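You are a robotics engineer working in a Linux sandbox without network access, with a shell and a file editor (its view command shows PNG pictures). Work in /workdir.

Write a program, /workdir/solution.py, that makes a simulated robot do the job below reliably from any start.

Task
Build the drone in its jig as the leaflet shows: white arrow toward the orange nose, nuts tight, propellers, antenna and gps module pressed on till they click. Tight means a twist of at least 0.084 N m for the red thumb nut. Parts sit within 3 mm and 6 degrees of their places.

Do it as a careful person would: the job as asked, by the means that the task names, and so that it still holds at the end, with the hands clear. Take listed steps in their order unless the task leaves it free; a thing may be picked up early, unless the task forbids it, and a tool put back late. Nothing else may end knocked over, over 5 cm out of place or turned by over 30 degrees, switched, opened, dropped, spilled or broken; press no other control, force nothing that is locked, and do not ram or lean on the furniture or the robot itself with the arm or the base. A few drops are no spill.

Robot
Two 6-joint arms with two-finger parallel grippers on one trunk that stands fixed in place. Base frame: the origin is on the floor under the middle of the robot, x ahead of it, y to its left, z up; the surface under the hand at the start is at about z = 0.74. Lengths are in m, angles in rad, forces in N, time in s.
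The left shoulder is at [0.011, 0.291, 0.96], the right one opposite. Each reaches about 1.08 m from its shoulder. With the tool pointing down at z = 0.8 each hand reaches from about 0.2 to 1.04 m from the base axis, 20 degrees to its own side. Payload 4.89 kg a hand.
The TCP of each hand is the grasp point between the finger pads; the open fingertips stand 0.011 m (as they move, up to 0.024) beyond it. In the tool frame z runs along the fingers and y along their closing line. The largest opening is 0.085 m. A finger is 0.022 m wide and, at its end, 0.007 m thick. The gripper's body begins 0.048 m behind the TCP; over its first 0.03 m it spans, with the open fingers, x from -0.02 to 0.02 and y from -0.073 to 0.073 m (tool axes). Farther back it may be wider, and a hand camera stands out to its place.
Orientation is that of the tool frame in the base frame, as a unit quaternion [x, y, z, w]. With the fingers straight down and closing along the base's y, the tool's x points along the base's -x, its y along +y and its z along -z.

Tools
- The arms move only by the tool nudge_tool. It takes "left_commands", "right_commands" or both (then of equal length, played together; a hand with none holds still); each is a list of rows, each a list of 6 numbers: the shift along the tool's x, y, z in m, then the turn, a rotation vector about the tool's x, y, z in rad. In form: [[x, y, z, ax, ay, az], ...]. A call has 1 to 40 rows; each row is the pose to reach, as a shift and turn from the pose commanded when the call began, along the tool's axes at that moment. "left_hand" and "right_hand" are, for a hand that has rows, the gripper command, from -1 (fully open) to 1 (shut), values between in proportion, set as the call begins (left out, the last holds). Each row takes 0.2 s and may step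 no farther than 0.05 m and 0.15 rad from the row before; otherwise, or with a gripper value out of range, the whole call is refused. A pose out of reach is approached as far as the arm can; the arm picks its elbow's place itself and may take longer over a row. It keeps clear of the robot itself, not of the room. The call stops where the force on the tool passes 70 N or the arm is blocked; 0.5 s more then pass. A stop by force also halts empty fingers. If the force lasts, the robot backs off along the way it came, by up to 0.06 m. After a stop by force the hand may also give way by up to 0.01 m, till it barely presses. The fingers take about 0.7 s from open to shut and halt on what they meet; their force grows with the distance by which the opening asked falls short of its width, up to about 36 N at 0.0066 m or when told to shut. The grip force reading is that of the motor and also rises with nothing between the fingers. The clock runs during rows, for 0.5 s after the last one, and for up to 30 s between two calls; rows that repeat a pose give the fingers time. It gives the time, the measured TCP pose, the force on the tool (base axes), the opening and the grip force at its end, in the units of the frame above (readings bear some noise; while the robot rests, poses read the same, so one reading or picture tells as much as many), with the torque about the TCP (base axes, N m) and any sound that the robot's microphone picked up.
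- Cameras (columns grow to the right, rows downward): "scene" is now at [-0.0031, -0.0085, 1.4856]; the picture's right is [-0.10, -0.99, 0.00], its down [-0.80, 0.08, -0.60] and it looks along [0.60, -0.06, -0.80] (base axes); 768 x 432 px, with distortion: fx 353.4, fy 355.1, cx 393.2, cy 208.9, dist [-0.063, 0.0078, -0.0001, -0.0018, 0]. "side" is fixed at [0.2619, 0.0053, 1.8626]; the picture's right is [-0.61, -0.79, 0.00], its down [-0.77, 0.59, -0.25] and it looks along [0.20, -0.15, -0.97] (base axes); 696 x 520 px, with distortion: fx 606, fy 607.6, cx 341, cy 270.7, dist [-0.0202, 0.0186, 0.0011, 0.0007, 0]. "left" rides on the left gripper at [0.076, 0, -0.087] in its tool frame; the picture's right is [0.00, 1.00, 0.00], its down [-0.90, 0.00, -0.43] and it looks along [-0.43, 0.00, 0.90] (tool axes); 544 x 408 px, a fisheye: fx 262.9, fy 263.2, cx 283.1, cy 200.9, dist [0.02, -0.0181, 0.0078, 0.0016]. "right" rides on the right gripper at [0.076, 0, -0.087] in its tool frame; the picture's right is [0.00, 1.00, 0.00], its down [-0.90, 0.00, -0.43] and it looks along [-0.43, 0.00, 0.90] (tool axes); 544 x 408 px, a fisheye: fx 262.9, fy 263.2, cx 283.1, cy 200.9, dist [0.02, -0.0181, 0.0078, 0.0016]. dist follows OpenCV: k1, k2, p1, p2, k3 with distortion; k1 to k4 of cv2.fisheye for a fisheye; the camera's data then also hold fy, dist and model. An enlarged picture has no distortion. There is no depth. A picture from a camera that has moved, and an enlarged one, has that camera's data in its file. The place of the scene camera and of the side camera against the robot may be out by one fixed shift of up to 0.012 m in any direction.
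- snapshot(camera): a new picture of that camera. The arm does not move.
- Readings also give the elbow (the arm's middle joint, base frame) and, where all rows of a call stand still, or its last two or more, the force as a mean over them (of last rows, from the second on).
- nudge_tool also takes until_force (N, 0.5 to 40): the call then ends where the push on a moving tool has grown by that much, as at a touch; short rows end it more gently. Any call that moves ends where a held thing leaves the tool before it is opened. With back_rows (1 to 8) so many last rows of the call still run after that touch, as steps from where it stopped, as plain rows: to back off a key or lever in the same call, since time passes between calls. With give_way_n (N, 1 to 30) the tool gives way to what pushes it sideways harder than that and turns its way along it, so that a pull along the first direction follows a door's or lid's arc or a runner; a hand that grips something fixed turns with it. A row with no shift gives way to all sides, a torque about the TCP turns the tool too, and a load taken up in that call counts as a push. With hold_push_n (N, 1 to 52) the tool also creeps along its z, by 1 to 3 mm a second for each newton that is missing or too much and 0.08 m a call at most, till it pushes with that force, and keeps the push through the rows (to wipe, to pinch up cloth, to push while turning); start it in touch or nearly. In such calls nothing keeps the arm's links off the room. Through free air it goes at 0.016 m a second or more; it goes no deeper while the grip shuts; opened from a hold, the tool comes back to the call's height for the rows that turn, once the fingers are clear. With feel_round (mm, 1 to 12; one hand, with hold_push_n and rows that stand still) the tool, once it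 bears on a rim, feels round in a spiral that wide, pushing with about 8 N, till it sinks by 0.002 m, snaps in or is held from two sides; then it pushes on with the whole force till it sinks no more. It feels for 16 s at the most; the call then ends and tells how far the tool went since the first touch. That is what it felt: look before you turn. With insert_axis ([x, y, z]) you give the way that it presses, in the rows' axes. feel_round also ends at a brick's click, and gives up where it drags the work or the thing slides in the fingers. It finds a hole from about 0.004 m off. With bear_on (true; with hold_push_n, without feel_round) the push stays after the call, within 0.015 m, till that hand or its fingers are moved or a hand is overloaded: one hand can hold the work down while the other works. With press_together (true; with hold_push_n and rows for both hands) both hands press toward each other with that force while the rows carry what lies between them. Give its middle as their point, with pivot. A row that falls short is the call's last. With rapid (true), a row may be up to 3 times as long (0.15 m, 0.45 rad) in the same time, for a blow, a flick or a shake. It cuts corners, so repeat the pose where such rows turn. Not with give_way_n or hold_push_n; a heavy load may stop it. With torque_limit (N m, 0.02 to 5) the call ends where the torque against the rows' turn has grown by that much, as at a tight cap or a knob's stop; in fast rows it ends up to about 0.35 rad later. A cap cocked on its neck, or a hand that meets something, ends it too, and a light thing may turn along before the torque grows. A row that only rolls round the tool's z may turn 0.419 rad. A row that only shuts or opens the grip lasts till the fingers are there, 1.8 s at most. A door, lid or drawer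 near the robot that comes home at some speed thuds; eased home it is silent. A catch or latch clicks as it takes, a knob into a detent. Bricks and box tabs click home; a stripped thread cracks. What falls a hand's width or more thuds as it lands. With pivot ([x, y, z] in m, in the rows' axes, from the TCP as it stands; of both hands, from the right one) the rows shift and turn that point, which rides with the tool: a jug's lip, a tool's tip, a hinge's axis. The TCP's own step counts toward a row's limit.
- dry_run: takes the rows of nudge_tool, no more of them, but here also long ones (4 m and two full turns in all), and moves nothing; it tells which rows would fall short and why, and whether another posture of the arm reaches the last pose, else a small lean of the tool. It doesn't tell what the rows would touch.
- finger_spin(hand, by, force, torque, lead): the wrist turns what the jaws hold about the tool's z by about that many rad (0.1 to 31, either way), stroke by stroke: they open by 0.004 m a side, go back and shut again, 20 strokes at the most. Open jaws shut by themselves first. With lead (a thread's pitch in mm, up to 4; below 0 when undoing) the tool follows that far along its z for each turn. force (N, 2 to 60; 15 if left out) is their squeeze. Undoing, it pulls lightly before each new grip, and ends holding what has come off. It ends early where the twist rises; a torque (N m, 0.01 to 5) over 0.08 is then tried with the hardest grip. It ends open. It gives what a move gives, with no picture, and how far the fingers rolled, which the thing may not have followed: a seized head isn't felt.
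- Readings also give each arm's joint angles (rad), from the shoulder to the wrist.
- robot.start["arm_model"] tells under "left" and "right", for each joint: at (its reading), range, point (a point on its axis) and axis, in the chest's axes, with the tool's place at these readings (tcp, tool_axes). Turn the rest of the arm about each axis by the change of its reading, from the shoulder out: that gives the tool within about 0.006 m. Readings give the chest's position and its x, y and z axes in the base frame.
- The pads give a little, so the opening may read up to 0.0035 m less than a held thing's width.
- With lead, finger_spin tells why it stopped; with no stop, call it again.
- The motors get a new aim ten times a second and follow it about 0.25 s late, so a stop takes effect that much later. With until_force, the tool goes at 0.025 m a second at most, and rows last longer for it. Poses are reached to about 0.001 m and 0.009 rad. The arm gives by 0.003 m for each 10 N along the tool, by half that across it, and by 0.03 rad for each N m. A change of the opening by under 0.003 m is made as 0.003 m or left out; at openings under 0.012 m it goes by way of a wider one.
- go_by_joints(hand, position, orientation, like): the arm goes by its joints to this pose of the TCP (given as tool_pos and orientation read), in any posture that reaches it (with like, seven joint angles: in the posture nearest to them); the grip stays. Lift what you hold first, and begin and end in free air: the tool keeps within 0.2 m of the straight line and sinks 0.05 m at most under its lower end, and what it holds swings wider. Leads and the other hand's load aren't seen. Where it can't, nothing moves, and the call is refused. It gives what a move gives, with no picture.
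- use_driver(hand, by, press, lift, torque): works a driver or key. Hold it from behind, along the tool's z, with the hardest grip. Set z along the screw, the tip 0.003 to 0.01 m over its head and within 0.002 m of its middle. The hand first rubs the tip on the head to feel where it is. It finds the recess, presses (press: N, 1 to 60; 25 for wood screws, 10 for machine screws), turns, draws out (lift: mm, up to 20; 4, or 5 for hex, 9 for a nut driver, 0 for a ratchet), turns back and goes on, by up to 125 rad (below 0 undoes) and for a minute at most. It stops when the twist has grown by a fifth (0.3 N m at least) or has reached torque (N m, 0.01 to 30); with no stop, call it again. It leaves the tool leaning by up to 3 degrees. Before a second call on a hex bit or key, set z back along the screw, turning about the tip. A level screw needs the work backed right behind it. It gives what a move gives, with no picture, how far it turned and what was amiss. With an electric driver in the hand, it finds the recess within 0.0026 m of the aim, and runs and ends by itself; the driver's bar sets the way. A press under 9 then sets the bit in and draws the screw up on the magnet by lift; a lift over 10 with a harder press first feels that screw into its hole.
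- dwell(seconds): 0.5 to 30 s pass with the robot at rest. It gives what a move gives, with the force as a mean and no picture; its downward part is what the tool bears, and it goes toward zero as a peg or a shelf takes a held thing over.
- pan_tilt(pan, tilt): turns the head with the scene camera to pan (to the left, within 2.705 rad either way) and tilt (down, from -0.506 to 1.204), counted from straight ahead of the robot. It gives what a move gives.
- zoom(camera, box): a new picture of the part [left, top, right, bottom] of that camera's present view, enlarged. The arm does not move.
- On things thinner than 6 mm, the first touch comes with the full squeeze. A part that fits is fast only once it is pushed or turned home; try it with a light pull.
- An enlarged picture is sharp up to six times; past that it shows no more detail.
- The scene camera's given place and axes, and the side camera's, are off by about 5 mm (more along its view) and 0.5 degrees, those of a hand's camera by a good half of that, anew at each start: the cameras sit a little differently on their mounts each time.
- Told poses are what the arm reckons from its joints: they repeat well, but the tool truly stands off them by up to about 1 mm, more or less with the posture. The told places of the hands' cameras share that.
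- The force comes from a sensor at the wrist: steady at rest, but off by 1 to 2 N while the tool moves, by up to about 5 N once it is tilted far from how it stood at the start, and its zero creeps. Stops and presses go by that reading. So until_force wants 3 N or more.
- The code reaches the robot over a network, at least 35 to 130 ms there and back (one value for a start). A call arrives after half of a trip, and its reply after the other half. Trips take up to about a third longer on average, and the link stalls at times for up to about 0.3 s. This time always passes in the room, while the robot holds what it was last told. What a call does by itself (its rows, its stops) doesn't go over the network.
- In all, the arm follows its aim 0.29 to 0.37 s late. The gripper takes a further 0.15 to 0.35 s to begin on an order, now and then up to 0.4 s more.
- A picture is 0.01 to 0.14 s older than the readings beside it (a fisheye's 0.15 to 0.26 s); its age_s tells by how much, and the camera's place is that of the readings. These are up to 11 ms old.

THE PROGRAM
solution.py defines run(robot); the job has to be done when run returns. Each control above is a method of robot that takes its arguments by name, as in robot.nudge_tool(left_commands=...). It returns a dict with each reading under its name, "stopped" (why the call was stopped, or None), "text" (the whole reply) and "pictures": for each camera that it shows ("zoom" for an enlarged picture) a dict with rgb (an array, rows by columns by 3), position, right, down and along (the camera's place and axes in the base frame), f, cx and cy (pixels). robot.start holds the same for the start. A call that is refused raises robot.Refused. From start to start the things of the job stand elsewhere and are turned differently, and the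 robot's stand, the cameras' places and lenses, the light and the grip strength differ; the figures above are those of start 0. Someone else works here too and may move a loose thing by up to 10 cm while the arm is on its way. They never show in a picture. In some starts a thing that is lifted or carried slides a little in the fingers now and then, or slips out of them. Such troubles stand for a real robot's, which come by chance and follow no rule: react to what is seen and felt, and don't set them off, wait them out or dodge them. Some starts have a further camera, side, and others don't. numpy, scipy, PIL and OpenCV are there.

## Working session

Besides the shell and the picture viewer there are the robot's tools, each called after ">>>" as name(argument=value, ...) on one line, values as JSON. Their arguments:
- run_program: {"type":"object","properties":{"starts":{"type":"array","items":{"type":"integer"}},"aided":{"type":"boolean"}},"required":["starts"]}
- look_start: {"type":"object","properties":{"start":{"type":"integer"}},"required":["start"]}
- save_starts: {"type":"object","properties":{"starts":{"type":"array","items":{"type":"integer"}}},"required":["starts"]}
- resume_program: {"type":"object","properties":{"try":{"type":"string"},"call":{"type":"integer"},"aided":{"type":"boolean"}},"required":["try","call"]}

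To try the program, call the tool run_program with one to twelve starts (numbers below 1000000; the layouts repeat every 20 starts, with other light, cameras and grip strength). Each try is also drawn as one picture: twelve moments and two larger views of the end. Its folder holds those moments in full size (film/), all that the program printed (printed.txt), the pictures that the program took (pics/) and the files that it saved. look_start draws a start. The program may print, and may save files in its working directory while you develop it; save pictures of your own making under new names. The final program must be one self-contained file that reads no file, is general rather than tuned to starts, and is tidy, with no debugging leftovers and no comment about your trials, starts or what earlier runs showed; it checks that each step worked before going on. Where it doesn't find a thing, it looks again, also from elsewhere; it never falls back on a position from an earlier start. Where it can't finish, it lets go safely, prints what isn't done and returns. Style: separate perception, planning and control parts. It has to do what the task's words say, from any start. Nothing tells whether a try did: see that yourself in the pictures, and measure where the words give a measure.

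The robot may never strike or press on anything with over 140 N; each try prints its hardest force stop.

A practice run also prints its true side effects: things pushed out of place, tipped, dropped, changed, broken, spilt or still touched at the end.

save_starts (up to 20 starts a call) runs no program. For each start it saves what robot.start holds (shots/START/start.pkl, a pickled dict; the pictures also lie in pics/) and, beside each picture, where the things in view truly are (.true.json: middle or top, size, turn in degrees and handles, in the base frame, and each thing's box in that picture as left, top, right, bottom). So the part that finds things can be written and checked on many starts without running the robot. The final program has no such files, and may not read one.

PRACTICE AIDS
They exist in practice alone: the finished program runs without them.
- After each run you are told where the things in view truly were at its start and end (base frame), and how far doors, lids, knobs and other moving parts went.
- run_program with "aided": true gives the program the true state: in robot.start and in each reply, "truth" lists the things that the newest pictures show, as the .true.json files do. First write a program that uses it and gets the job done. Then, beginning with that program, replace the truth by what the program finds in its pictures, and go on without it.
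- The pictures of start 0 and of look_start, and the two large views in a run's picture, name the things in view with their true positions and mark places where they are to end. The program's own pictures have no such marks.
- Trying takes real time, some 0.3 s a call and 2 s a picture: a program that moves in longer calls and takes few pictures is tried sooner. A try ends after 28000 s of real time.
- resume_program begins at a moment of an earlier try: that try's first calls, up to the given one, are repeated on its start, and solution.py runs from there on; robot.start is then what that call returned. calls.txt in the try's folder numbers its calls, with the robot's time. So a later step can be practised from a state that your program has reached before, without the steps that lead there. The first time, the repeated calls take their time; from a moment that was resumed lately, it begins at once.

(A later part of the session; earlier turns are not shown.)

```bash
cd /workdir && cat src/z_debug.py build.py; ls runs/016_start19; cat runs/016_start19/log.txt | cut -c1-200 | sed -n 1,200p
```

```text
# ---- development only ----
import pickle as _pk, time as _time, os as _os, sys as _sys, traceback as _tb
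_D = dict(n=0, k=0, log=None, t0=_time.time(), rig=None)
_OPT = dict(resume=None, stop=None, skip='')
#OPT#
def _L(*a):
    if _D['log'] is None: _D['log'] = open('log.txt', 'w')
    _D['log'].write(f"[{_D['n']}] " + ' '.join(map(str, a)) + '\n'); _D['log'].flush()
def _show(T): return f"({T[0,3]:.1f},{T[1,3]:.1f},{T[2,3]:.1f} y{np.degrees(heading(T)):.1f} l{np.degrees(lean(T)):.1f})"
def _d(A, B):
    e = untwist(inverse(A) @ B); return "d(" + " ".join(f"{v:.2f}" for v in e[:3]) + " | " + " ".join(f"{v:.1f}" for v in np.degrees(e[3:])) + ")"
def _who(skip=2):
    f = _sys._getframe(skip); names = []
    while f and len(names) < 2:
        n = f.f_code.co_name
        if not n.startswith(('_', '<')) and n not in ('play', 'call', 'nudge'): names.append(n)
        f = f.f_back
    return '<'.join(names)
_call = Rig.call
def _rcall(self, name, **a):
    r = _call(self, name, **a); _D['n'] += 1
    if name != 'zoom':
        h = next((h for h in self.hands if h.name + '_commands' in a or a.get('hand') == h.name), self.hands[0])
        rows = a.get(h.name + '_commands', [])
        o = {k: (round(v, 3) if isinstance(v, float) else v) for k, v in a.items() if not k.endswith('_commands') and k not in ('rapid', 'hand')}
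        _L(f"t{r['clock']:.0f} {h.name[0]} {_who()} r{len(rows)} {o or ''} -> {_show(h.pose)} F{np.round(h.reading('ft_force'), 1).tolist()} w{h.opening:.1f}", ('STOP ' + r['stopped'].replace('stopped in ', '').replace('the force on the tool changed by as much as was asked', 'touch').split('; the commanded')[0][:150]) if r['stopped'] else '')
        with open('texts.txt', 'a') as f: f.write(f"[{_D['n']}] {r['text']}\n")
        extra = [l for l in r['text'].split('\n') if l.strip() and not l.startswith(('clock', 'left', 'right', 'chest', 'head', 'stopped', 'strokes'))]
        if extra: _L('   TEXT', ' / '.join(extra)[:400])
    return r
Rig.call = _rcall
_vinit = View.__init__
def _view(self, picture, mount, tool, opening, bias=(0, 0, 0)):
    _vinit(self, picture, mount, tool, opening, bias); self.n = _D['n']
    if picture.get('model') != 'fisheye':
        with open('views.pkl', 'ab') as f: _pk.dump((self.n, {k: v for k, v in picture.items() if k != 'rgb'}, cv2.imencode('.jpg', self.rgb, [1, 97])[1], mount, tool, opening, np.array(bias)), f)
View.__init__ = _view
_fit = fit_edges
def _fit_edges(views, shape, guess, spread, reach=1.2, others=(), mount_spread=None):
    f = _fit(views, shape, guess, spread, reach, others, mount_spread)
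    _L(f"   fit {_who()} {shape.name} v{[v.n for v in views]} {_show(f.pose)} s{f.support:.2f}/{f.seen} {_d(guess, f.pose)}")
    with open('fits.pkl', 'ab') as o:
        _pk.dump(dict(n=_D['n'], who=_who(), views=[v.n for v in views], shape=shape.name, guess=guess, spread=spread, reach=reach, pose=f.pose, support=f.support,
                      others=[(p, next(s.name for s in [FRAME] + PARTS if s.solids is so)) for p, so in others]), o)
    return f
fit_edges = _fit_edges
_minit = Mishap.__init__
def _mishap(self, *a): _minit(self, *a); _L('MISHAP', *a)
Mishap.__init__ = _mishap
class _P(_pk.Pickler):
    def persistent_id(self, o):
        if isinstance(o, Shape): return ('shape', o.name)
        if isinstance(o, Rig): return ('rig',)
        if isinstance(o, Hand): return ('hand', o.name)
        if isinstance(o, type) and o.__name__ in ('Item', 'Place', 'Bench', 'Grip', 'Plan', 'Solid'): return ('class', o.__name__)
def _save(job):
    _os.makedirs('state', exist_ok=True)
    with open(f"state/{_D['n']}.pkl", 'wb') as f:
        d = {k: v for k, v in job.__dict__.items() if k not in ('rig', 'hands')}
        import io, zlib
        b = io.BytesIO(); _P(b).dump((d, [(h.mount, h.bias) for h in job.hands])); f.write(zlib.compress(b.getvalue(), 1))
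def _load(job, path):
    import io, zlib
    class U(_pk.Unpickler):
        def persistent_load(self, i):
            return {'shape': lambda: next(s for s in [FRAME] + PARTS if s.name == i[1]), 'rig': lambda: job.rig,
                    'hand': lambda: next(h for h in job.hands if h.name == i[1]), 'class': lambda: globals()[i[1]]}[i[0]]()
    d, hs = U(io.BytesIO(zlib.decompress(open(path, 'rb').read()))).load()
    job.__dict__.update(d)
    for k in ('misses', 'failed_grips'): job.bench.__dict__.setdefault(k, [])
    fresh = sum(leaflet(Place(FRAME, None, np.eye(4), 0)), [])
    for p, q in zip(sum(job.steps, []), fresh): p.seat, p.depth = q.seat, q.depth
    for h, (m, b) in zip(job.hands, hs): h.mount, h.bias = m, b
_pick = Job.take
def _jpick(self, plan, *a):
    _save(self)
    _L(f"=== {plan.item.shape.name} {plan.hand.name} at {_show(plan.item.pose)} cost {plan.cost:.1f} cpu {_time.process_time():.0f} real {_time.time() - _D['t0']:.0f}")
    if _OPT['stop'] == plan.item.shape.name: raise SystemExit
    p = _pick(self, plan, *a); t = p.grip.tool @ shift(z=tip_length(p.grip.width))
    _L(f"   plan {p.hand.name} {'mount' if p.place else 'ASIDE'} at {t[:3, 3].round(1).tolist()} side {np.degrees(heading(t)):.0f} lean {p.grip.lean} lift {p.lift:.1f} cost {p.cost:.1f} item {_show(p.item.pose)}"); return p
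Job.take = _jpick
_begin = Job.begin
def _jbegin(self, k):
    if _OPT['resume']:
        _D['n'] = int(_os.path.basename(_OPT['resume'])[:-4]); _load(self, _OPT['resume'])
    else:
        _begin(self, k)
        _L('items', [(i.shape.name[:5], *i.key[:2].round().astype(int).tolist()) for i in self.bench.items], [h.bias.round(2) for h in self.hands])
Job.begin = _jbegin
_gap = Hand.gap
_lower = Job.lower
def _jlower(self, plan, seat, feel):
    r = _lower(self, plan, seat, feel); _L(f"   lower {plan.item.shape.name} {r} gap {plan.hand.gap(seat):.1f}"); return r
Job.lower = _jlower
print = lambda *a, _p=print: (_L('PRINT', *a), str(a[0]).startswith('Trying') or _p(str(a[0])[:70]))
_do = Job.do
def _jdo(self, places):
    if places[0].shape.name not in _OPT['skip']: _do(self, places)
Job.do = _jdo
_run = run
def run(robot):
    if _OPT['resume']:
        st = _pk.load(open(_os.path.dirname(_os.path.dirname(_OPT['resume'])) + '/start.pkl', 'rb'))
        now = dict(robot.start); robot.start.update(st)
        _rinit = Rig.__init__
        def init(self, robot):
            _rinit(self, robot); self.readings.update(now)
        Rig.__init__ = init
    _pk.dump(dict(robot.start) if not _OPT['resume'] else st, open('start.pkl', 'wb'))
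    try: _run(robot)
    except SystemExit: pass
    except Exception:
        _L(_tb.format_exc()); print(_tb.format_exc()[-120:])
    _L(f"END cpu {_time.process_time():.0f} real {_time.time() - _D['t0']:.0f}")
import glob,sys
# python3 build.py [final | key=value ...]
final=sys.argv[1:]==['final']
s=''.join(open(f).read() for f in sorted(glob.glob('/workdir/src/[a-y]_*.py')))
if not final:
    s+=open('/workdir/src/z_debug.py').read().replace('#OPT#','_OPT.update(%r)'%dict(a.split('=') for a in sys.argv[1:]))
compile(s,'solution.py','exec')
open('/workdir/solution.py','w').write(s); print(len(s.split('\n')),'lines')
calls.txt
film
film.png
fits.pkl
log.txt
pics
printed.txt
solution.py
start.pkl
state
texts.txt
views.pkl
[1] t2 l follow<hover r7  -> (563.5,349.8,1046.3 y179.9 l6.8) F[0.1, 0.3, 1.3] w85.1 
[2] t4 r follow<hover r7 {'right_hand': -1.0} -> (644.0,-280.5,1090.2 y179.9 l6.9) F[-0.4, -0.1, 0.6] w85.1 
[5] t6 r follow<hover r5  -> (564.0,-410.3,1050.7 y-180.0 l7.0) F[-0.4, -0.3, 0.3] w85.1 
[6] t8 l follow<hover r7 {'left_hand': -1.0} -> (644.3,220.6,1089.9 y-179.5 l6.8) F[0.5, -0.1, -0.1] w85.1 
[9] t12 l follow<hover r8  -> (603.4,-65.5,875.1 y88.1 l0.2) F[0.9, -0.2, -0.8] w85.1 
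[11] t14 l follow<hover r8  -> (624.2,-26.8,875.2 y-179.9 l22.8) F[-0.2, -0.5, 1.0] w85.1 
[13] t16 l follow<hover r5  -> (678.6,-27.0,869.9 y179.8 l19.9) F[1.0, -1.1, -0.8] w85.1 
[15] t18 l follow<hover r8  -> (603.8,10.9,864.8 y-88.1 l0.2) F[1.2, -0.4, 0.8] w85.1 
[16]    fit calibrate<calibrate base plate v[10] (639.8,-18.5,753.7 y180.0 l0.5) s0.76/285 d(-0.02 -0.21 3.73 | 0.1 -0.4 -0.0)
[16]    fit calibrate<calibrate base plate v[12] (642.8,-22.5,753.9 y179.7 l0.4) s0.85/328 d(1.88 -0.35 3.95 | 0.4 -0.0 1.2)
[16]    fit calibrate<calibrate base plate v[14] (645.1,-22.5,754.3 y-180.0 l0.4) s0.86/200 d(-0.47 0.11 4.30 | 0.4 0.0 0.0)
[16]    fit calibrate<calibrate base plate v[16] (647.5,-18.6,754.6 y179.9 l0.5) s0.76/284 d(0.46 1.13 4.58 | -0.2 0.5 -0.1)
[16]    fit calibrate<calibrate base plate v[10, 12, 14, 16] (643.8,-18.7,751.0 y179.8 l0.1) s0.74/1095 d(0.02 -0.03 0.02 | -0.0 -0.0 -0.0)
[17] t21 l follow<hover r10  -> (564.9,358.0,1048.0 y180.0 l6.7) F[0.7, -0.4, 0.4] w85.1 
[18] t24 r follow<hover r8  -> (601.6,-56.9,873.2 y88.2 l0.2) F[-0.1, 0.4, 0.6] w85.1 
[20] t26 r follow<hover r10  -> (623.2,-18.6,875.6 y-179.8 l22.8) F[-0.7, -1.4, 1.2] w85.1 
[22] t28 r follow<hover r5  -> (677.8,-18.6,869.5 y179.9 l19.9) F[0.1, 1.7, -0.7] w85.1 
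[24] t30 r follow<hover r8  -> (602.7,19.7,865.6 y-88.4 l0.5) F[0.3, 0.2, -0.3] w85.1 
[25]    fit calibrate<calibrate base plate v[19] (645.0,-16.9,755.0 y179.9 l0.2) s0.70/284 d(0.49 -0.98 4.97 | 0.2 -0.1 0.1)
[25]    fit calibrate<calibrate base plate v[21] (639.4,-19.5,753.3 y179.9 l0.2) s0.79/328 d(2.38 -0.13 3.28 | 0.2 -0.1 0.1)
[25]    fit calibrate<calibrate base plate v[23] (642.9,-18.9,755.5 y-180.0 l0.0) s0.78/202 d(-0.02 -0.69 5.46 | 0.0 0.0 0.2)
[25]    fit calibrate<calibrate base plate v[25] (643.1,-23.3,754.6 y180.0 l0.3) s0.71/283 d(0.80 0.35 4.60 | -0.3 0.1 0.2)
[25]    fit calibrate<calibrate base plate v[19, 21, 23, 25] (644.0,-20.7,750.0 y179.2 l0.2) s0.73/1096 d(0.01 0.36 0.06 | -0.1 -0.0 -0.4)
[25] items [('base ', 611, -19), ('motor', 584, 80), ('motor', 629, 142), ('motor', 554, 145), ('motor', 787, 77), ('top p', 759, -305), ('clamp', 760, -202), ('speed', 572, -151), ('fligh', 835, -337
[25] === motor arm right at (524.5,80.1,754.4 y0.0 l8.0) cost 1.4 cpu 6 real 90
[26] t37 r follow<hover r10  -> (579.3,79.7,874.6 y-179.7 l0.3) F[0.7, -0.2, 0.1] w85.1 
[27]    fit best_fit<locate motor arm v[27] (525.2,80.5,756.1 y-1.4 l4.8) s0.63/258 d(2.46 -0.20 -6.88 | -2.2 -4.3 -0.1)
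[27]    fit best_fit<locate motor arm v[27] (525.2,80.5,756.1 y-1.4 l5.0) s0.62/258 d(-0.12 -0.19 1.65 | -2.3 3.5 0.1)
[27]    fit best_fit<locate motor arm v[27] (525.2,80.5,756.0 y-1.4 l4.9) s0.63/258 d(-1.63 -0.19 11.77 | -2.2 12.8 0.3)
[27]    fit best_fit<locate motor arm v[27] (525.2,80.5,756.1 y-1.4 l4.9) s0.63/258 d(0.85 0.42 1.53 | -2.3 3.7 -1.3)
[27]    fit best_fit<locate motor arm v[27] (525.2,80.5,756.0 y-1.4 l4.9) s0.62/258 d(-0.14 -0.25 1.63 | -2.5 3.6 0.1)
[28] t40 r follow<travel r5 {'right_hand': 0.44} -> (550.5,82.5,825.2 y178.4 l4.7) F[0.6, -0.1, 0.5] w23.7 
[29]    fit best_fit<locate motor arm v[27, 29] (525.2,80.2,755.2 y-1.7 l7.7) s0.52/513 d(1.56 -0.50 -5.77 | -2.3 -7.4 -0.5)
[29]    fit best_fit<locate motor arm v[27, 29] (525.2,80.2,755.2 y-1.7 l7.8) s0.52/513 d(-0.88 -0.51 2.93 | -2.4 0.6 -0.3)
[29]    fit best_fit<locate motor arm v[27, 29] (525.3,80.2,755.1 y-1.7 l7.9) s0.52/512 d(-2.17 -0.53 13.05 | -2.4 9.6 -0.1)
[29]    fit best_fit<locate motor arm v[27, 29] (525.2,80.2,755.2 y-1.7 l7.8) s0.52/513 d(0.01 -0.22 -0.95 | -0.1 -3.1 -0.4)
[29]    fit best_fit<locate motor arm v[27, 29] (525.2,80.2,755.2 y-1.7 l7.7) s0.52/513 d(0.09 0.15 -1.09 | -0.2 -3.0 -0.4)
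[30] t41 r follow<take r3  -> (549.1,81.8,815.0 y178.3 l7.4) F[-0.1, -0.2, 0.7] w23.7 
[31] t44 r advance<take r8 {'until_force': 6} -> (553.2,80.8,780.8 y178.3 l7.5) F[-0.3, -0.5, 0.8] w23.7 
[32] t45 r set_fingers<take r1 {'right_hand': 1.0} -> (553.1,80.8,780.8 y178.3 l7.4) F[0.0, -0.2, 0.8] w14.1 
[32]    plan right mount at [31.0, 0.0, -3.0] side 180 lean 0.0 lift 0.0 cost 1.2 item (525.2,80.2,755.2 y-1.7 l7.7)
[33] t46 r follow<bring r3  -> (553.1,80.8,802.2 y178.3 l7.6) F[0.5, -0.2, -1.0] w14.1 
[34] t50 r follow<travel r13  -> (697.7,34.4,831.6 y-135.4 l0.4) F[0.1, 0.2, 0.2] w14.1 
[35]    fit locate_held<line_up motor arm v[35] (677.1,14.5,809.1 y43.6 l2.3) s0.33/106 d(2.11 0.46 -0.39 | 0.3 -2.0 -1.0)
[35]    fit best_fit<locate_held motor arm v[35] (675.7,12.7,813.2 y44.4 l2.9) s0.46/106 d(-0.17 0.05 3.70 | -2.0 2.1 -0.1)
[35]    fit best_fit<locate_held motor arm v[35] (676.5,13.9,815.3 y43.5 l21.3) s0.62/166 d(0.28 0.42 2.73 | 0.4 4.3 -0.9)
[35]    fit best_fit<locate_held motor arm v[35] (676.5,14.0,815.1 y43.5 l21.2) s0.61/174 d(-1.98 0.42 1.85 | 0.3 4.2 -0.9)
[35]    fit best_fit<locate_held motor arm v[35] (675.5,12.5,816.8 y43.3 l21.0) s0.44/159 d(1.47 0.08 1.49 | -4.1 3.5 -0.9)
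[35]    fit best_fit<locate_held motor arm v[35] (675.1,12.6,816.0 y43.5 l20.1) s0.53/165 d(0.66 0.45 3.55 | 0.4 3.1 -0.9)
[35]    fit best_fit<locate_held motor arm v[35] (676.6,13.6,815.9 y43.5 l21.4) s0.52/161 d(0.85 0.13 0.40 | -3.2 4.1 -0.7)
[35]    fit best_fit<locate_held motor arm v[35] (674.9,11.9,817.4 y43.4 l20.7) s0.42/154 d(3.82 0.07 -0.22 | -4.1 3.3 -0.9)
[35]    fit best_fit<locate_held motor arm v[35] (672.6,10.3,816.3 y43.5 l16.6) s0.54/143 d(-2.51 0.56 7.89 | 0.7 8.2 -1.0)
[35]    fit best_fit<locate_held motor arm v[35] (675.0,12.5,816.3 y43.4 l20.3) s0.56/163 d(3.69 0.42 1.70 | 0.2 3.3 -1.0)
[35]    fit line_up<bring base plate v[35] (644.0,-17.5,750.0 y179.2 l0.0) s0.73/154 d(-0.19 -1.16 -0.04 | 0.0 -0.0 -0.6)
[36] t51 r follow<line_up r4  -> (691.6,28.6,835.5 y-134.8 l21.3) F[-0.4, -0.8, 0.5] w14.1 
[37]    fit locate_held<line_up motor arm v[37] (676.3,13.5,809.8 y44.4 l0.3) s0.73/124 d(0.13 -0.18 0.10 | -0.1 0.0 0.1)
[37]    fit line_up<bring base plate v[37] (644.0,-17.3,749.9 y179.2 l0.1) s0.76/200 d(-0.15 -1.43 -0.07 | -0.1 -0.1 -0.6)
[38] t54 r advance<lower r8 {'until_force': 4} -> (691.4,28.7,827.2 y-134.7 l21.2) F[-0.4, -0.2, 1.0] w14.1 
[39] t57 r advance<lower r12 {'until_force': 8} -> (691.7,28.5,791.4 y-134.7 l21.2) F[-0.2, -0.3, 1.4] w14.1 
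[40] t58 r advance<lower r5 {'until_force': 4} -> (691.8,28.8,788.2 y-134.7 l21.5) F[-1.8, -0.4, 4.5] w14.1 
[41] t59 r advance<lower r1  -> (691.6,29.6,788.0 y-134.7 l21.3) F[-0.6, -0.8, 1.7] w14.1 
[41]    lower motor arm True gap -0.6
[42] t61 r set_fingers<let_go r1 {'right_hand': 0.48} -> (691.6,29.5,788.1 y-134.7 l21.3) F[-1.0, -0.5, 1.5] w22.1 
[43] t62 r follow<let_go r3  -> (676.7,14.8,842.3 y-134.7 l21.3) F[-0.3, -0.6, 0.8] w22.1 
[44]    fit mount<fill_one motor arm v[44] (675.9,14.2,762.9 y44.4 l0.3) s0.78/238 d(-0.21 0.30 0.03 | 0.1 0.2 0.2)
[44] === motor arm right at (796.7,18.3,754.5 y99.2 l8.0) cost 2.7 cpu 7 real 171
[45] t65 r follow<hover r8  -> (788.0,72.1,874.5 y-80.6 l0.1) F[0.0, -0.3, 0.6] w22.1 
[46]    fit best_fit<locate motor arm v[46] (791.6,23.2,756.1 y98.5 l5.3) s0.59/259 d(2.48 0.19 -6.90 | 2.7 -4.5 0.8)
[46]    fit best_fit<locate motor arm v[46] (791.6,23.2,756.0 y98.5 l5.3) s0.60/259 d(-0.12 0.19 1.61 | 2.7 3.5 0.6)
[46]    fit best_fit<locate motor arm v[46] (791.6,23.2,756.0 y98.5 l5.3) s0.59/259 d(-1.61 0.20 11.71 | 2.8 12.6 0.4)
[46]    fit best_fit<locate motor arm v[46] (791.6,23.2,756.0 y98.4 l5.2) s0.60/256 d(5.86 4.16 0.67 | 1.7 3.4 -0.9)
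[46]    fit best_fit<locate motor arm v[46] (791.6,23.2,756.0 y98.5 l5.3) s0.61/259 d(-0.10 -0.06 1.50 | 1.7 3.4 0.6)
[47] t67 r follow<hover r5  -> (833.9,41.6,877.1 y-81.1 l2.6) F[0.1, 0.1, 0.4] w22.1 
[48]    fit best_fit<locate motor arm v[46, 48] (792.2,24.2,753.8 y98.8 l6.3) s0.42/476 d(1.06 0.26 -4.80 | 1.7 -6.1 0.5)
[48]    fit best_fit<locate motor arm v[46, 48] (792.2,24.2,753.8 y98.8 l6.3) s0.42/475 d(-1.25 0.25 4.02 | 1.8 1.9 0.3)
[48]    fit best_fit<locate motor arm v[46, 48] (791.8,24.7,752.5 y98.6 l7.5) s0.41/475 d(-2.22 0.53 12.93 | 1.8 9.9 -0.0)
[48]    fit best_fit<locate motor arm v[46, 48] (792.2,24.2,754.0 y98.8 l6.2) s0.41/476 d(0.69 -0.82 -2.08 | -0.9 -1.4 0.4)
[48]    fit best_fit<locate motor arm v[46, 48] (792.2,24.3,753.7 y98.8 l6.4) s0.42/475 d(-0.38 -0.46 0.09 | -0.8 -1.6 0.4)
[48]    fit best_fit<locate motor arm v[46, 48] (792.3,24.1,754.1 y98.9 l6.1) s0.42/476 d(1.92 0.98 -5.22 | 1.6 -5.8 -0.5)
[48]    fit best_fit<locate motor arm v[46, 48] (792.1,24.3,753.6 y98.8 l6.4) s0.43/475 d(-0.33 1.09 2.97 | 1.8 1.9 -0.6)
[48]    fit best_fit<locate motor arm v[46, 48] (791.9,24.6,752.8 y98.6 l7.2) s0.41/475 d(-1.51 1.26 12.20 | 1.6 10.2 -0.9)
[48]    fit best_fit<locate motor arm v[46, 48] (792.1,24.4,753.4 y98.8 l6.7) s0.41/475 d(-1.25 -0.13 2.64 | -2.4 -0.6 -0.6)
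[48]    fit best_fit<locate motor arm v[46, 48] (792.2,24.2,753.9 y98.9 l6.3) s0.43/475 d(0.13 -0.12 0.81 | -2.6 -0.2 -0.6)
[48]    fit best_fit<locate motor arm v[46, 48] (792.2,24.2,753.9 y98.8 l6.3) s0.41/477 d(1.99 -0.75 -5.44 | 1.7 -6.1 1.1)
[48]    fit best_fit<locate motor arm v[46, 48] (792.1,24.3,753.6 y98.8 l6.5) s0.42/475 d(-0.32 -0.65 2.90 | 2.0 1.8 1.0)
[48]    fit best_fit<locate motor arm v[46, 48] (791.8,24.7,752.5 y98.6 l7.4) s0.40/475 d(-1.50 -0.42 11.91 | 2.0 10.0 0.7)
[48]    fit best_fit<locate motor arm v[46, 48] (792.0,24.5,753.2 y98.7 l6.9) s0.40/475 d(-1.64 -1.08 4.80 | 0.9 1.4 0.9)
[48]    fit best_fit<locate motor arm v[46, 48] (792.1,24.4,753.4 y98.7 l6.7) s0.40/475 d(-0.25 -0.88 2.62 | 0.6 1.4 0.9)
[48]    fit best_fit<locate motor arm v[46, 48] (792.2,24.2,754.0 y98.8 l6.2) s0.42/476 d(1.95 1.47 -5.29 | 1.5 -6.0 -1.0)
[48]    fit best_fit<locate motor arm v[46, 48] (792.2,24.2,753.9 y98.9 l6.2) s0.42/475 d(-0.39 1.51 3.23 | 1.6 2.1 -1.1)
[48]    fit best_fit<locate motor arm v[46, 48] (791.8,24.7,752.4 y98.6 l7.5) s0.42/475 d(-1.50 1.81 11.83 | 1.4 9.9 -1.5)
[48]    fit best_fit<locate motor arm v[46, 48] (792.2,24.2,753.9 y98.9 l6.2) s0.44/475 d(-1.16 -0.17 2.12 | -4.1 -1.0 -0.9)
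[48]    fit best_fit<locate motor arm v[46, 48] (792.2,24.2,753.9 y98.8 l6.3) s0.42/476 d(0.37 -0.20 -0.15 | -4.5 -1.2 -1.0)
[48]    fit best_fit<locate motor arm v[46, 48] (792.2,24.1,751.8 y99.4 l5.4) s0.28/487 d(-4.63 -1.83 9.29 | -3.9 -3.7 -3.5)
[48]    fit best_fit<locate motor arm v[46, 48] (791.4,25.4,749.1 y98.9 l6.7) s0.26/487 d(-3.78 -1.35 15.90 | -4.4 2.7 -3.7)
[48]    fit best_fit<locate motor arm v[46, 48] (788.0,33.7,728.0 y97.2 l16.9) s0.21/502 d(-0.78 0.15 3.69 | -14.2 6.7 -4.6)
[48]    fit best_fit<locate motor arm v[46, 48] (792.5,23.6,752.9 y99.5 l5.5) s0.27/493 d(10.80 8.27 -16.55 | 8.0 -16.7 -5.6)
[48]    fit best_fit<locate motor arm v[46, 48] (791.0,29.7,748.7 y99.7 l10.9) s0.22/494 d(5.25 3.10 -8.06 | 3.8 -6.6 -4.2)
[48]    fit best_fit<locate motor arm v[46, 48] (761.8,152.8,747.5 y-72.2 l4.2) s0.28/359 d(-8.36 4.21 -11.79 | 4.1 0.9 -3.0)
[48]    fit best_fit<locate motor arm v[46, 48] (759.3,148.5,741.7 y-69.3 l5.3) s0.21/370 d(-9.23 0.34 -7.79 | 1.9 3.0 -0.1)
[48]    fit best_fit<locate motor arm v[46, 48] (761.4,141.9,735.0 y-67.7 l17.3) s0.23/360 d(-7.48 -0.12 -4.52 | 6.7 1.1 1.4)
[48]    fit best_fit<locate motor arm v[46, 48] (758.8,150.2,740.5 y-69.2 l4.8) s0.21/370 d(-9.04 0.70 -6.97 | 3.3 3.8 -0.1)
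[48]    fit best_fit<locate motor arm v[46, 48] (760.2,147.3,743.4 y-69.0 l6.3) s0.22/370 d(-7.50 1.05 -6.43 | 4.1 2.6 0.1)
[48] MISHAP the motor arm isn't where it was seen
[48] PRINT Trying again: the motor arm isn't where it was seen.
[49] t71 r follow<free_hands r3  -> (832.0,40.8,911.8 y-81.1 l2.6) F[0.2, 0.3, 0.1] w22.1 
[50] t74 r follow<hover r10 {'right_hand': -1.0} -> (643.8,-273.1,1089.1 y-179.9 l7.0) F[0.0, 0.2, 0.2] w85.1 
[53] t76 r follow<hover r5  -> (565.2,-401.7,1050.6 y-179.9 l7.0) F[0.5, -0.2, 0.8] w85.1 
[54] t78 l follow<hover r7 {'left_hand': -1.0} -> (644.2,227.7,1090.8 y180.0 l7.0) F[0.4, 0.3, 0.2] w85.1 
[56] === motor arm left at (795.7,19.9,754.5 y99.2 l8.0) cost 3.2 cpu 20 real 221
[57] t90 l follow<hover r8  -> (785.7,72.8,886.7 y-81.1 l0.1) F[0.4, 0.5, 0.0] w85.1 
[58]    fit best_fit<locate motor arm v[58] (791.6,22.4,756.5 y99.0 l5.2) s0.61/259 d(2.77 1.03 -6.48 | 2.1 -4.7 -0.2)
[58]    fit best_fit<locate motor arm v[58] (791.6,22.5,756.2 y99.0 l5.8) s0.60/258 d(0.25 1.03 1.70 | 2.0 2.6 -0.3)
[58]    fit best_fit<locate motor arm v[58] (791.5,22.6,755.7 y99.0 l6.4) s0.59/258 d(-1.27 1.05 11.37 | 2.0 11.1 -0.5)
[58]    fit best_fit<locate motor arm v[58] (791.6,22.4,756.7 y99.0 l4.9) s0.61/258 d(3.39 3.69 1.69 | 1.4 3.6 -0.3)
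[58]    fit best_fit<locate motor arm v[58] (791.6,22.4,756.8 y99.0 l4.7) s0.59/258 d(0.24 0.84 2.26 | 1.4 3.8 -0.3)
[59] t92 l follow<travel r5 {'left_hand': 0.44} -> (790.2,48.5,825.3 y-81.0 l5.2) F[0.4, 0.5, 1.0] w23.7 
[60]    fit best_fit<locate motor arm v[58, 60] (791.5,22.6,755.5 y99.1 l7.4) s0.70/514 d(1.69 0.70 -6.07 | 2.4 -7.0 0.2)
[60]    fit best_fit<locate motor arm v[58, 60] (791.5,22.6,755.4 y99.1 l7.5) s0.70/512 d(-0.79 0.70 2.54 | 2.4 0.9 0.1)
[60]    fit best_fit<locate motor arm v[58, 60] (791.5,22.6,755.4 y99.1 l7.5) s0.70/513 d(-2.12 0.70 12.77 | 2.4 10.1 -0.1)
[60]    fit best_fit<locate motor arm v[58, 60] (791.5,22.6,755.5 y99.1 l7.4) s0.69/513 d(0.09 0.05 -1.05 | 0.2 -2.3 0.2)
[60]    fit best_fit<locate motor arm v[58, 60] (791.5,22.6,755.5 y99.1 l7.4) s0.69/513 d(0.09 0.05 -1.05 | 0.2 -2.3 0.2)
[61] t94 l follow<take r3  -> (790.4,46.2,815.6 y-81.1 l7.3) F[0.0, -0.4, -0.6] w23.7 
[62] t96 l advance<take r8 {'until_force': 6} -> (787.5,51.4,780.1 y-81.1 l7.3) F[1.2, -0.4, 0.2] w23.7 
[63] t97 l set_fingers<take r1 {'left_hand': 1.0} -> (788.0,51.0,780.3 y-81.1 l7.3) F[1.6, 0.0, -0.6] w14.1 
[63]    plan left mount at [31.0, 0.0, -3.0] side 180 lean 0.0 lift 0.0 cost 2.2 item (791.5,22.6,755.4 y99.1 l7.5)
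[64] t98 l follow<bring r3  -> (788.1,51.0,803.0 y-81.1 l7.3) F[0.7, 0.2, -0.6] w14.1 
[65] t103 l follow<travel r19  -> (698.3,-73.9,829.1 y135.0 l0.3) F[1.2, 0.3, -0.6] w14.1 
[66]    fit locate_held<line_up motor arm v[66] (675.8,-51.5,808.3 y-45.2 l0.8) s0.73/105 d(-0.39 -0.17 0.55 | -0.7 0.7 -0.1)
[66]    fit line_up<bring base plate v[66] (644.4,-19.3,750.0 y179.7 l0.1) s0.67/214 d(-0.54 0.63 0.00 | -0.1 -0.1 -0.1)
[67] t104 l follow<line_up r3  -> (698.1,-74.0,830.7 y135.0 l1.1) F[0.9, 0.5, 0.3] w14.1 
[68] t106 l advance<lower r8 {'until_force': 4} -> (697.2,-73.9,822.3 y135.0 l1.0) F[0.7, -0.1, -0.4] w14.1 
[69] t110 l advance<lower r12 {'until_force': 8} -> (697.8,-73.9,787.0 y135.0 l1.0) F[0.6, -0.6, -0.1] w14.1 
[70] t111 l advance<lower r5 {'until_force': 4} -> (697.8,-73.6,783.3 y135.0 l1.0) F[-0.6, -0.5, 1.3] w14.1 STOP row 5 (left hand): touch
[70]    lower motor arm True gap -0.7
[71] t112 l set_fingers<let_go r1 {'left_hand': 0.48} -> (697.8,-73.6,783.3 y135.0 l1.0) F[-0.3, -0.5, 0.9] w22.7 
[72] t114 l follow<let_go r3  -> (696.3,-73.7,840.7 y135.0 l1.0) F[0.5, 0.3, -0.6] w22.7 
[73]    fit mount<fill_one motor arm v[73] (675.4,-50.3,762.9 y-45.3 l0.3) s0.81/246 d(-1.13 0.25 -0.04 | -0.0 0.2 0.0)
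[73] === motor arm left at (514.9,189.2,754.5 y-47.9 l8.0) cost 8.4 cpu 21 real 304
[74] t116 l follow<hover r8  -> (551.8,148.5,875.0 y132.1 l0.1) F[1.1, 0.6, -0.1] w22.7 
[75]    fit best_fit<locate motor arm v[75] (515.8,191.9,764.3 y-49.5 l1.6) s0.73/255 d(0.42 0.22 1.34 | 0.3 1.5 -0.2)
[75]    fit best_fit<locate motor arm v[75] (515.9,191.9,764.2 y-49.5 l1.4) s0.73/255 d(-1.02 0.22 10.01 | 0.3 9.4 -0.2)
[75]    fit best_fit<locate motor arm v[75] (515.9,191.9,764.1 y-49.5 l1.3) s0.72/260 d(-1.18 0.23 20.04 | 0.3 18.4 -0.2)
[75]    fit best_fit<locate motor arm v[75] (515.9,191.9,764.2 y-49.5 l1.4) s0.72/255 d(0.01 2.65 9.84 | -0.2 9.4 -1.7)
[75]    fit best_fit<locate motor arm v[75] (515.8,191.9,764.2 y-49.5 l1.4) s0.73/255 d(-1.03 0.15 9.96 | -0.4 9.4 -0.3)
[76] t118 l follow<travel r5 {'left_hand': 0.44} -> (522.1,185.3,830.6 y130.5 l1.2) F[0.8, -0.3, 1.2] w22.7 
[77]    fit best_fit<locate motor arm v[75, 77] (515.3,191.4,763.9 y-50.3 l3.5) s0.33/506 d(-0.03 0.02 0.79 | -3.3 1.0 -0.7)
[77]    fit best_fit<locate motor arm v[75, 77] (515.4,191.4,763.8 y-50.3 l3.4) s0.31/506 d(-1.53 0.05 9.57 | -3.3 9.0 -0.5)
[77]    fit best_fit<locate motor arm v[75, 77] (515.4,191.4,763.7 y-50.3 l3.4) s0.32/506 d(-1.74 0.01 19.80 | -3.4 18.1 -0.3)
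[77]    fit best_fit<locate motor arm v[75, 77] (515.4,191.5,763.8 y-50.3 l3.2) s0.33/506 d(0.05 -0.61 -0.40 | -3.4 -0.5 -0.7)
[77]    fit best_fit<locate motor arm v[75, 77] (515.4,191.5,763.8 y-50.3 l3.3) s0.31/506 d(0.38 -0.01 -0.78 | -3.5 -0.4 -0.8)
[77] MISHAP the motor arm has moved
[77] PRINT Trying again: the motor arm has moved.
[78] t120 l follow<free_hands r3  -> (522.8,184.0,865.6 y130.5 l1.2) F[0.3, 0.6, 0.1] w22.7 
[79] t122 l follow<hover r8 {'left_hand': -1.0} -> (644.5,227.3,1089.8 y179.9 l6.7) F[0.3, -0.7, 0.4] w84.8 
[82] t124 l follow<hover r5  -> (564.1,357.8,1049.8 y179.9 l6.9) F[0.4, -0.2, 0.0] w84.8 
[83] t126 r follow<hover r7 {'right_hand': -1.0} -> (643.6,-272.3,1089.7 y-179.9 l7.0) F[-0.5, -1.2, 0.5] w85.1 
[85] === motor arm right at (688.0,134.0,754.5 y172.2 l8.0) cost 8.3 cpu 25 real 342
[86] t132 r follow<hover r9  -> (637.1,66.3,920.7 y-39.2 l1.3) F[-0.4, -0.8, 0.6] w85.1 
[87] t134 r follow<hover r4  -> (633.8,140.5,882.0 y-8.1 l0.2) F[0.5, -1.0, 0.6] w85.1 
[88]    fit best_fit<locate motor arm v[88] (689.0,133.2,755.7 y172.0 l6.4) s0.60/258 d(2.76 -0.13 -7.34 | 2.6 -5.9 1.3)
[88]    fit best_fit<locate motor arm v[88] (689.0,133.2,755.6 y171.9 l6.4) s0.61/258 d(0.10 -0.15 1.17 | 2.4 2.1 1.1)
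[88]    fit best_fit<locate motor arm v[88] (688.9,133.2,755.5 y171.9 l6.4) s0.62/258 d(-1.47 -0.15 11.20 | 2.5 11.2 0.9)
[88]    fit best_fit<locate motor arm v[88] (689.0,133.2,755.6 y171.9 l6.2) s0.60/258 d(-0.90 0.69 1.27 | 3.1 2.1 -0.3)
[88]    fit best_fit<locate motor arm v[88] (689.0,133.2,755.6 y171.9 l6.5) s0.60/258 d(0.11 0.07 1.12 | 3.3 1.9 1.1)
[89] t136 r follow<travel r5 {'right_hand': 0.44} -> (666.0,139.0,824.9 y-7.7 l6.3) F[-0.1, 0.2, 0.9] w23.7 
[90]    fit best_fit<locate motor arm v[88, 90] (688.2,134.7,753.4 y172.0 l8.8) s0.44/508 d(2.90 -0.46 -8.36 | -0.7 -8.8 0.0)
[90]    fit best_fit<locate motor arm v[88, 90] (688.2,134.7,753.4 y172.0 l8.9) s0.43/508 d(0.08 -0.45 0.15 | -0.7 -0.8 0.1)
[90]    fit best_fit<locate motor arm v[88, 90] (688.1,134.7,753.3 y172.0 l8.9) s0.44/504 d(-1.63 -0.45 10.24 | -0.7 8.3 0.1)
[90]    fit best_fit<locate motor arm v[88, 90] (688.2,134.7,753.4 y172.0 l8.9) s0.44/508 d(0.75 -1.46 -2.17 | -3.0 -2.8 0.1)
[90]    fit best_fit<locate motor arm v[88, 90] (688.2,134.7,753.4 y172.0 l8.9) s0.45/508 d(0.69 -1.18 -1.97 | -3.0 -2.8 0.1)
[90] MISHAP the motor arm has moved
[90] PRINT Trying again: the motor arm has moved.
[91] t137 r follow<free_hands r3  -> (669.2,140.2,860.5 y-7.7 l6.3) F[0.5, 0.5, -0.2] w23.7 
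[92] t140 r follow<hover r11 {'right_hand': -1.0} -> (591.4,-197.3,1054.9 y-149.1 l7.0) F[0.2, 0.0, 0.6] w84.8 
[93] t142 r follow<hover r4 {'right_hand': -1.0} -> (574.4,-271.6,1091.3 y-179.5 l6.8) F[-0.5, -0.6, 0.4] w84.8 
[96] t143 r follow<hover r4  -> (563.5,-401.8,1051.7 y179.9 l6.8) F[0.1, -0.1, 0.9] w84.8 
[97] t145 l follow<hover r6 {'left_hand': -1.0} -> (574.3,228.3,1090.4 y-179.8 l6.9) F[0.5, 0.4, 0.1] w84.8 
[99] === motor arm left at (515.1,189.8,754.5 y-49.3 l8.0) cost 6.9 cpu 29 real 389
[100] t151 l follow<hover r6  -> (551.3,148.6,899.1 y130.7 l0.1) F[1.2, 0.6, 0.3] w84.8 
[101]    fit best_fit<locate motor arm v[101] (515.2,191.3,764.0 y-49.4 l1.6) s0.65/256 d(0.71 0.21 0.96 | 0.6 1.5 -0.1)
[101]    fit best_fit<locate motor arm v[101] (515.2,191.3,763.7 y-49.4 l1.3) s0.65/256 d(-0.78 0.21 9.49 | 0.5 9.2 -0.1)
[101]    fit best_fit<locate motor arm v[101] (515.2,191.2,763.6 y-49.4 l1.1) s0.63/260 d(-1.02 0.20 19.49 | 0.4 18.2 -0.1)
[101]    fit best_fit<locate motor arm v[101] (515.2,191.3,763.8 y-49.4 l1.4) s0.64/256 d(0.24 1.08 9.42 | -0.1 9.3 -0.1)
[101]    fit best_fit<locate motor arm v[101] (515.2,191.3,763.8 y-49.4 l1.4) s0.66/256 d(-0.78 0.13 9.54 | -0.1 9.3 -0.1)
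[102] t153 l follow<travel r6 {'left_hand': 0.44} -> (521.0,183.8,830.1 y130.7 l1.3) F[1.1, 0.1, 1.2] w23.7 
[103] MISHAP the motor arm has moved
[103] PRINT Trying again: the motor arm has moved.
[104] t154 l follow<free_hands r3  -> (520.9,182.5,865.7 y130.7 l1.3) F[0.5, -0.4, 0.1] w23.7 
[105] t157 l follow<hover r9 {'left_hand': -1.0} -> (704.0,227.1,1089.7 y179.9 l7.0) F[-0.1, 0.7, -0.5] w85.1 
[108] t158 l follow<hover r5  -> (563.5,357.9,1049.6 y-180.0 l6.9) F[0.0, 0.0, 0.0] w85.1 
[109] t160 r follow<hover r7 {'right_hand': -1.0} -> (704.3,-271.4,1089.2 y179.9 l7.0) F[0.2, -0.9, 0.7] w84.8 
[111] === motor arm left at (547.1,137.7,754.5 y-54.2 l8.0) cost 2.8 cpu 36 real 437
[112] t168 r follow<hover r5  -> (563.4,-402.0,1050.9 y179.9 l6.8) F[0.3, -0.4, 1.0] w84.8 
[113] t170 l follow<hover r7  -> (578.7,93.5,884.8 y125.7 l0.2) F[0.2, -0.3, -0.2] w85.1 
[114]    fit best_fit<locate motor arm v[114] (548.4,140.3,763.8 y-56.3 l1.4) s0.66/255 d(0.34 -0.79 0.83 | 0.3 1.4 0.8)
[114]    fit best_fit<locate motor arm v[114] (548.4,140.3,763.7 y-56.3 l1.3) s0.66/255 d(-1.16 -0.78 9.47 | 0.4 9.3 0.8)
[114]    fit best_fit<locate motor arm v[114] (548.5,140.1,763.2 y-56.3 l1.1) s0.61/260 d(-1.37 -0.80 19.17 | 0.3 18.3 0.7)
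[114]    fit best_fit<locate motor arm v[114] (548.4,140.3,763.7 y-56.3 l1.3) s0.66/255 d(-0.08 2.43 9.33 | 1.0 9.3 -2.1)
[114]    fit best_fit<locate motor arm v[114] (548.4,140.3,763.7 y-56.3 l1.3) s0.66/255 d(-1.16 -0.74 9.45 | 0.8 9.3 0.8)
```

```bash
cd /workdir && grep -v "best_fit" runs/016_start19/log.txt | cut -c1-190 | sed -n '/^\[111\]/,$p'; grep "^\[25\] items" runs/016_start19/log.txt | tail -c 200; cd dev; cat fv.py | head -40; K=0.6 C=4 python3 fv.py 016_19 10 12 19 21 46 48 75 77
```

```text
[111] === motor arm left at (547.1,137.7,754.5 y-54.2 l8.0) cost 2.8 cpu 36 real 437
[112] t168 r follow<hover r5  -> (563.4,-402.0,1050.9 y179.9 l6.8) F[0.3, -0.4, 1.0] w84.8 
[113] t170 l follow<hover r7  -> (578.7,93.5,884.8 y125.7 l0.2) F[0.2, -0.3, -0.2] w85.1 
[115] t172 l follow<travel r5 {'left_hand': 0.44} -> (566.3,113.2,829.5 y123.8 l1.1) F[0.7, 0.2, 0.7] w24.0 
[117] t174 l follow<take r3  -> (565.7,114.2,819.8 y123.7 l0.6) F[0.2, 0.0, 0.3] w24.0 
[118] t176 l advance<take r8 {'until_force': 6} -> (565.8,114.1,784.0 y123.8 l0.6) F[0.1, -0.6, 0.4] w24.0 
[119] t178 l set_fingers<take r1 {'left_hand': 1.0} -> (565.8,114.1,784.0 y123.7 l0.6) F[0.2, -0.8, 0.2] w14.1 
[119]    plan left mount at [31.0, 0.0, -3.0] side 180 lean 0.0 lift 0.0 cost 1.9 item (548.5,140.3,763.3 y-56.3 l0.6)
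[120] t179 l follow<bring r3  -> (565.8,114.3,806.0 y123.7 l0.6) F[1.4, -0.5, -1.1] w14.1 
[121] t183 l follow<travel r15  -> (584.4,53.4,825.4 y-90.4 l0.2) F[-0.1, 1.0, -0.1] w14.1 
[122] t185 l follow<travel r8  -> (590.5,35.2,831.1 y-45.2 l0.3) F[0.4, 0.8, -0.8] w14.1 
[123]    fit locate_held<line_up motor arm v[123] (609.8,15.0,811.0 y134.8 l2.5) s0.84/97 d(3.33 0.53 0.77 | 1.2 1.9 -0.1)
[123]    fit line_up<bring base plate v[123] (643.0,-19.2,749.8 y179.5 l0.1) s0.57/252 d(0.79 0.48 -0.19 | 0.1 0.0 -0.4)
[124] t186 l follow<line_up r3  -> (592.3,32.9,830.2 y-45.2 l2.4) F[0.9, 1.0, -0.4] w14.1 
[125]    fit locate_held<line_up motor arm v[125] (611.3,13.6,808.9 y135.0 l1.2) s0.92/97 d(-0.04 -0.03 0.00 | 1.0 0.2 0.2)
[125]    fit line_up<bring base plate v[125] (643.2,-18.9,749.8 y179.5 l0.1) s0.65/200 d(0.59 0.23 -0.20 | 0.1 0.1 -0.3)
[126] t188 l follow<line_up r3  -> (592.0,32.8,830.1 y-45.6 l2.6) F[0.1, 1.0, -0.9] w14.1 
[127]    fit locate_held<line_up motor arm v[127] (611.0,13.6,809.0 y134.5 l0.6) s0.86/97 d(0.21 0.06 -0.04 | 0.4 -0.2 0.0)
[127]    fit line_up<bring base plate v[127] (643.1,-18.9,749.8 y179.5 l0.0) s0.58/269 d(0.74 0.22 -0.18 | 0.0 0.0 -0.3)
[128] t189 l follow<line_up r3  -> (592.7,31.2,829.9 y-45.6 l3.6) F[0.2, -0.3, -0.1] w14.1 
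[129] t191 l advance<lower r8 {'until_force': 4} -> (592.9,31.4,825.4 y-45.6 l3.6) F[0.5, 0.9, -0.1] w14.1 STOP row 7 (left hand): touch
[129]    lower motor arm False gap 41.3
[130] t192 l follow<bring r3  -> (592.7,32.3,831.5 y-45.6 l3.5) F[0.2, -0.2, -0.8] w14.1 
[131] t194 l follow<travel r7  -> (593.1,31.8,830.9 y-45.1 l3.6) F[-0.1, 0.7, 0.2] w14.1 
[132]    fit locate_held<line_up motor arm v[132] (612.2,13.3,809.5 y135.0 l0.4) s0.88/98 d(0.22 -0.16 0.07 | 0.0 0.0 0.1)
[132]    fit line_up<bring base plate v[132] (643.1,-19.0,749.8 y179.5 l0.1) s0.64/249 d(0.69 0.31 -0.23 | 0.1 0.0 -0.3)
[133] t196 l follow<line_up r3  -> (593.0,31.8,829.7 y-45.7 l3.0) F[0.6, 0.1, 0.1] w14.1 
[134] t198 l advance<lower r8 {'until_force': 4} -> (592.3,31.9,822.2 y-45.7 l3.0) F[1.2, -0.4, 1.5] w14.1 
[135] t201 l advance<lower r12 {'until_force': 8} -> (592.5,31.8,786.5 y-45.7 l3.0) F[-0.2, 0.5, 0.3] w14.1 
[136] t203 l advance<lower r5 {'until_force': 4} -> (592.6,31.4,784.1 y-45.7 l3.0) F[0.0, 0.1, 2.0] w14.1 STOP row 5 (left hand): touch
[136]    lower motor arm True gap 0.4
[137] t204 l set_fingers<let_go r1 {'left_hand': 0.48} -> (592.6,31.4,784.1 y-45.7 l3.0) F[0.0, -0.3, 1.3] w22.1 
[138] t205 l follow<let_go r3  -> (591.6,28.5,841.2 y-45.7 l3.0) F[0.3, 0.1, -0.1] w22.1 
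[139]    fit mount<fill_one motor arm v[139] (612.0,12.8,762.7 y133.7 l0.2) s0.80/247 d(-0.49 -0.10 -0.03 | -0.0 0.1 -0.9)
[139] === speed controller left at (571.7,-148.3,750.0 y-90.0 l0.0) cost 13.4 cpu 37 real 569
[139] END cpu 37 real 569
', 516, -176), ('thumb', 506, -132), ('gps m', 595, -261), ('pink ', 622, -397), ('pink ', 732, 326), ('yello', 576, 299), ('yello', 741, -399)] [array([ 0.,  0., -1.]), array([-0.2 ,  1.98, -0.01])]
# python3 fv.py run n [n ...]   draws the fits made at these call numbers (n:k = only the k-th fit), or the plain view
from lib import *
import glob,os
SH={s.name:s for s in [FRAME]+PARTS}
def loadall(p):
    out=[]
    if not os.path.exists(p): return out
    with open(p,'rb') as f:
        while True:
            try: out.append(pickle.load(f))
            except EOFError: return out
def rundir(r): return sorted(glob.glob(f'/workdir/runs/{r}*'))[0] if '_' not in r else '/workdir/runs/'+r.replace('_','_start') if 'start' not in r else '/workdir/runs/'+r
class Run:
    def __init__(s,r):
        s.d=rundir(r); s.raw={e[0]:e for e in loadall(s.d+'/views.pkl')}; s.fits=loadall(s.d+'/fits.pkl')
        for f in s.fits: f['others']=[(p,SH[n].solids) for p,n in f['others']]
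    def view(s,n):
        _,p,j,m,t,o,b=s.raw[n]; return View({**p,'rgb':cv2.imdecode(j,1)},m,t,o,b)
if __name__=='__main__':
    ims=[]; k=float(os.environ.get('K',1)); cols=int(os.environ.get('C',3))
    for a in sys.argv[1:]:
        if '_' in a or (len(a)==3 and a[0]=='0') or a[0]=='r': R=Run(a.lstrip('r')); continue
        plain=a.endswith('p'); a=a.rstrip('p')
        n=int(a.split(':')[0]); fs=[f for f in R.fits if f['n']==n]
        if ':' in a: fs=[fs[int(a.split(':')[1])]]
        best={}
        for f in fs:
            if f['shape'] not in best or f['support']>best[f['shape']]['support']: best[f['shape']]=f
        v=R.view(n); im=cv2.resize(v.rgb[...,::-1],None,fx=k,fy=k,interpolation=cv2.INTER_CUBIC).copy()
        if not plain:
            for f in best.values(): draw(v,SH[f['shape']],f['pose'],f['others'],im,k)
        cv2.putText(im,f"{os.path.basename(R.d)} {n} "+' '.join(f"{f['support']:.2f}" for f in best.values()),(25,14),0,0.45,(255,255,0),1)
        ims.append(im)
    mont(ims,'/tmp/a.png',min(cols,len(ims)),label=False)
```

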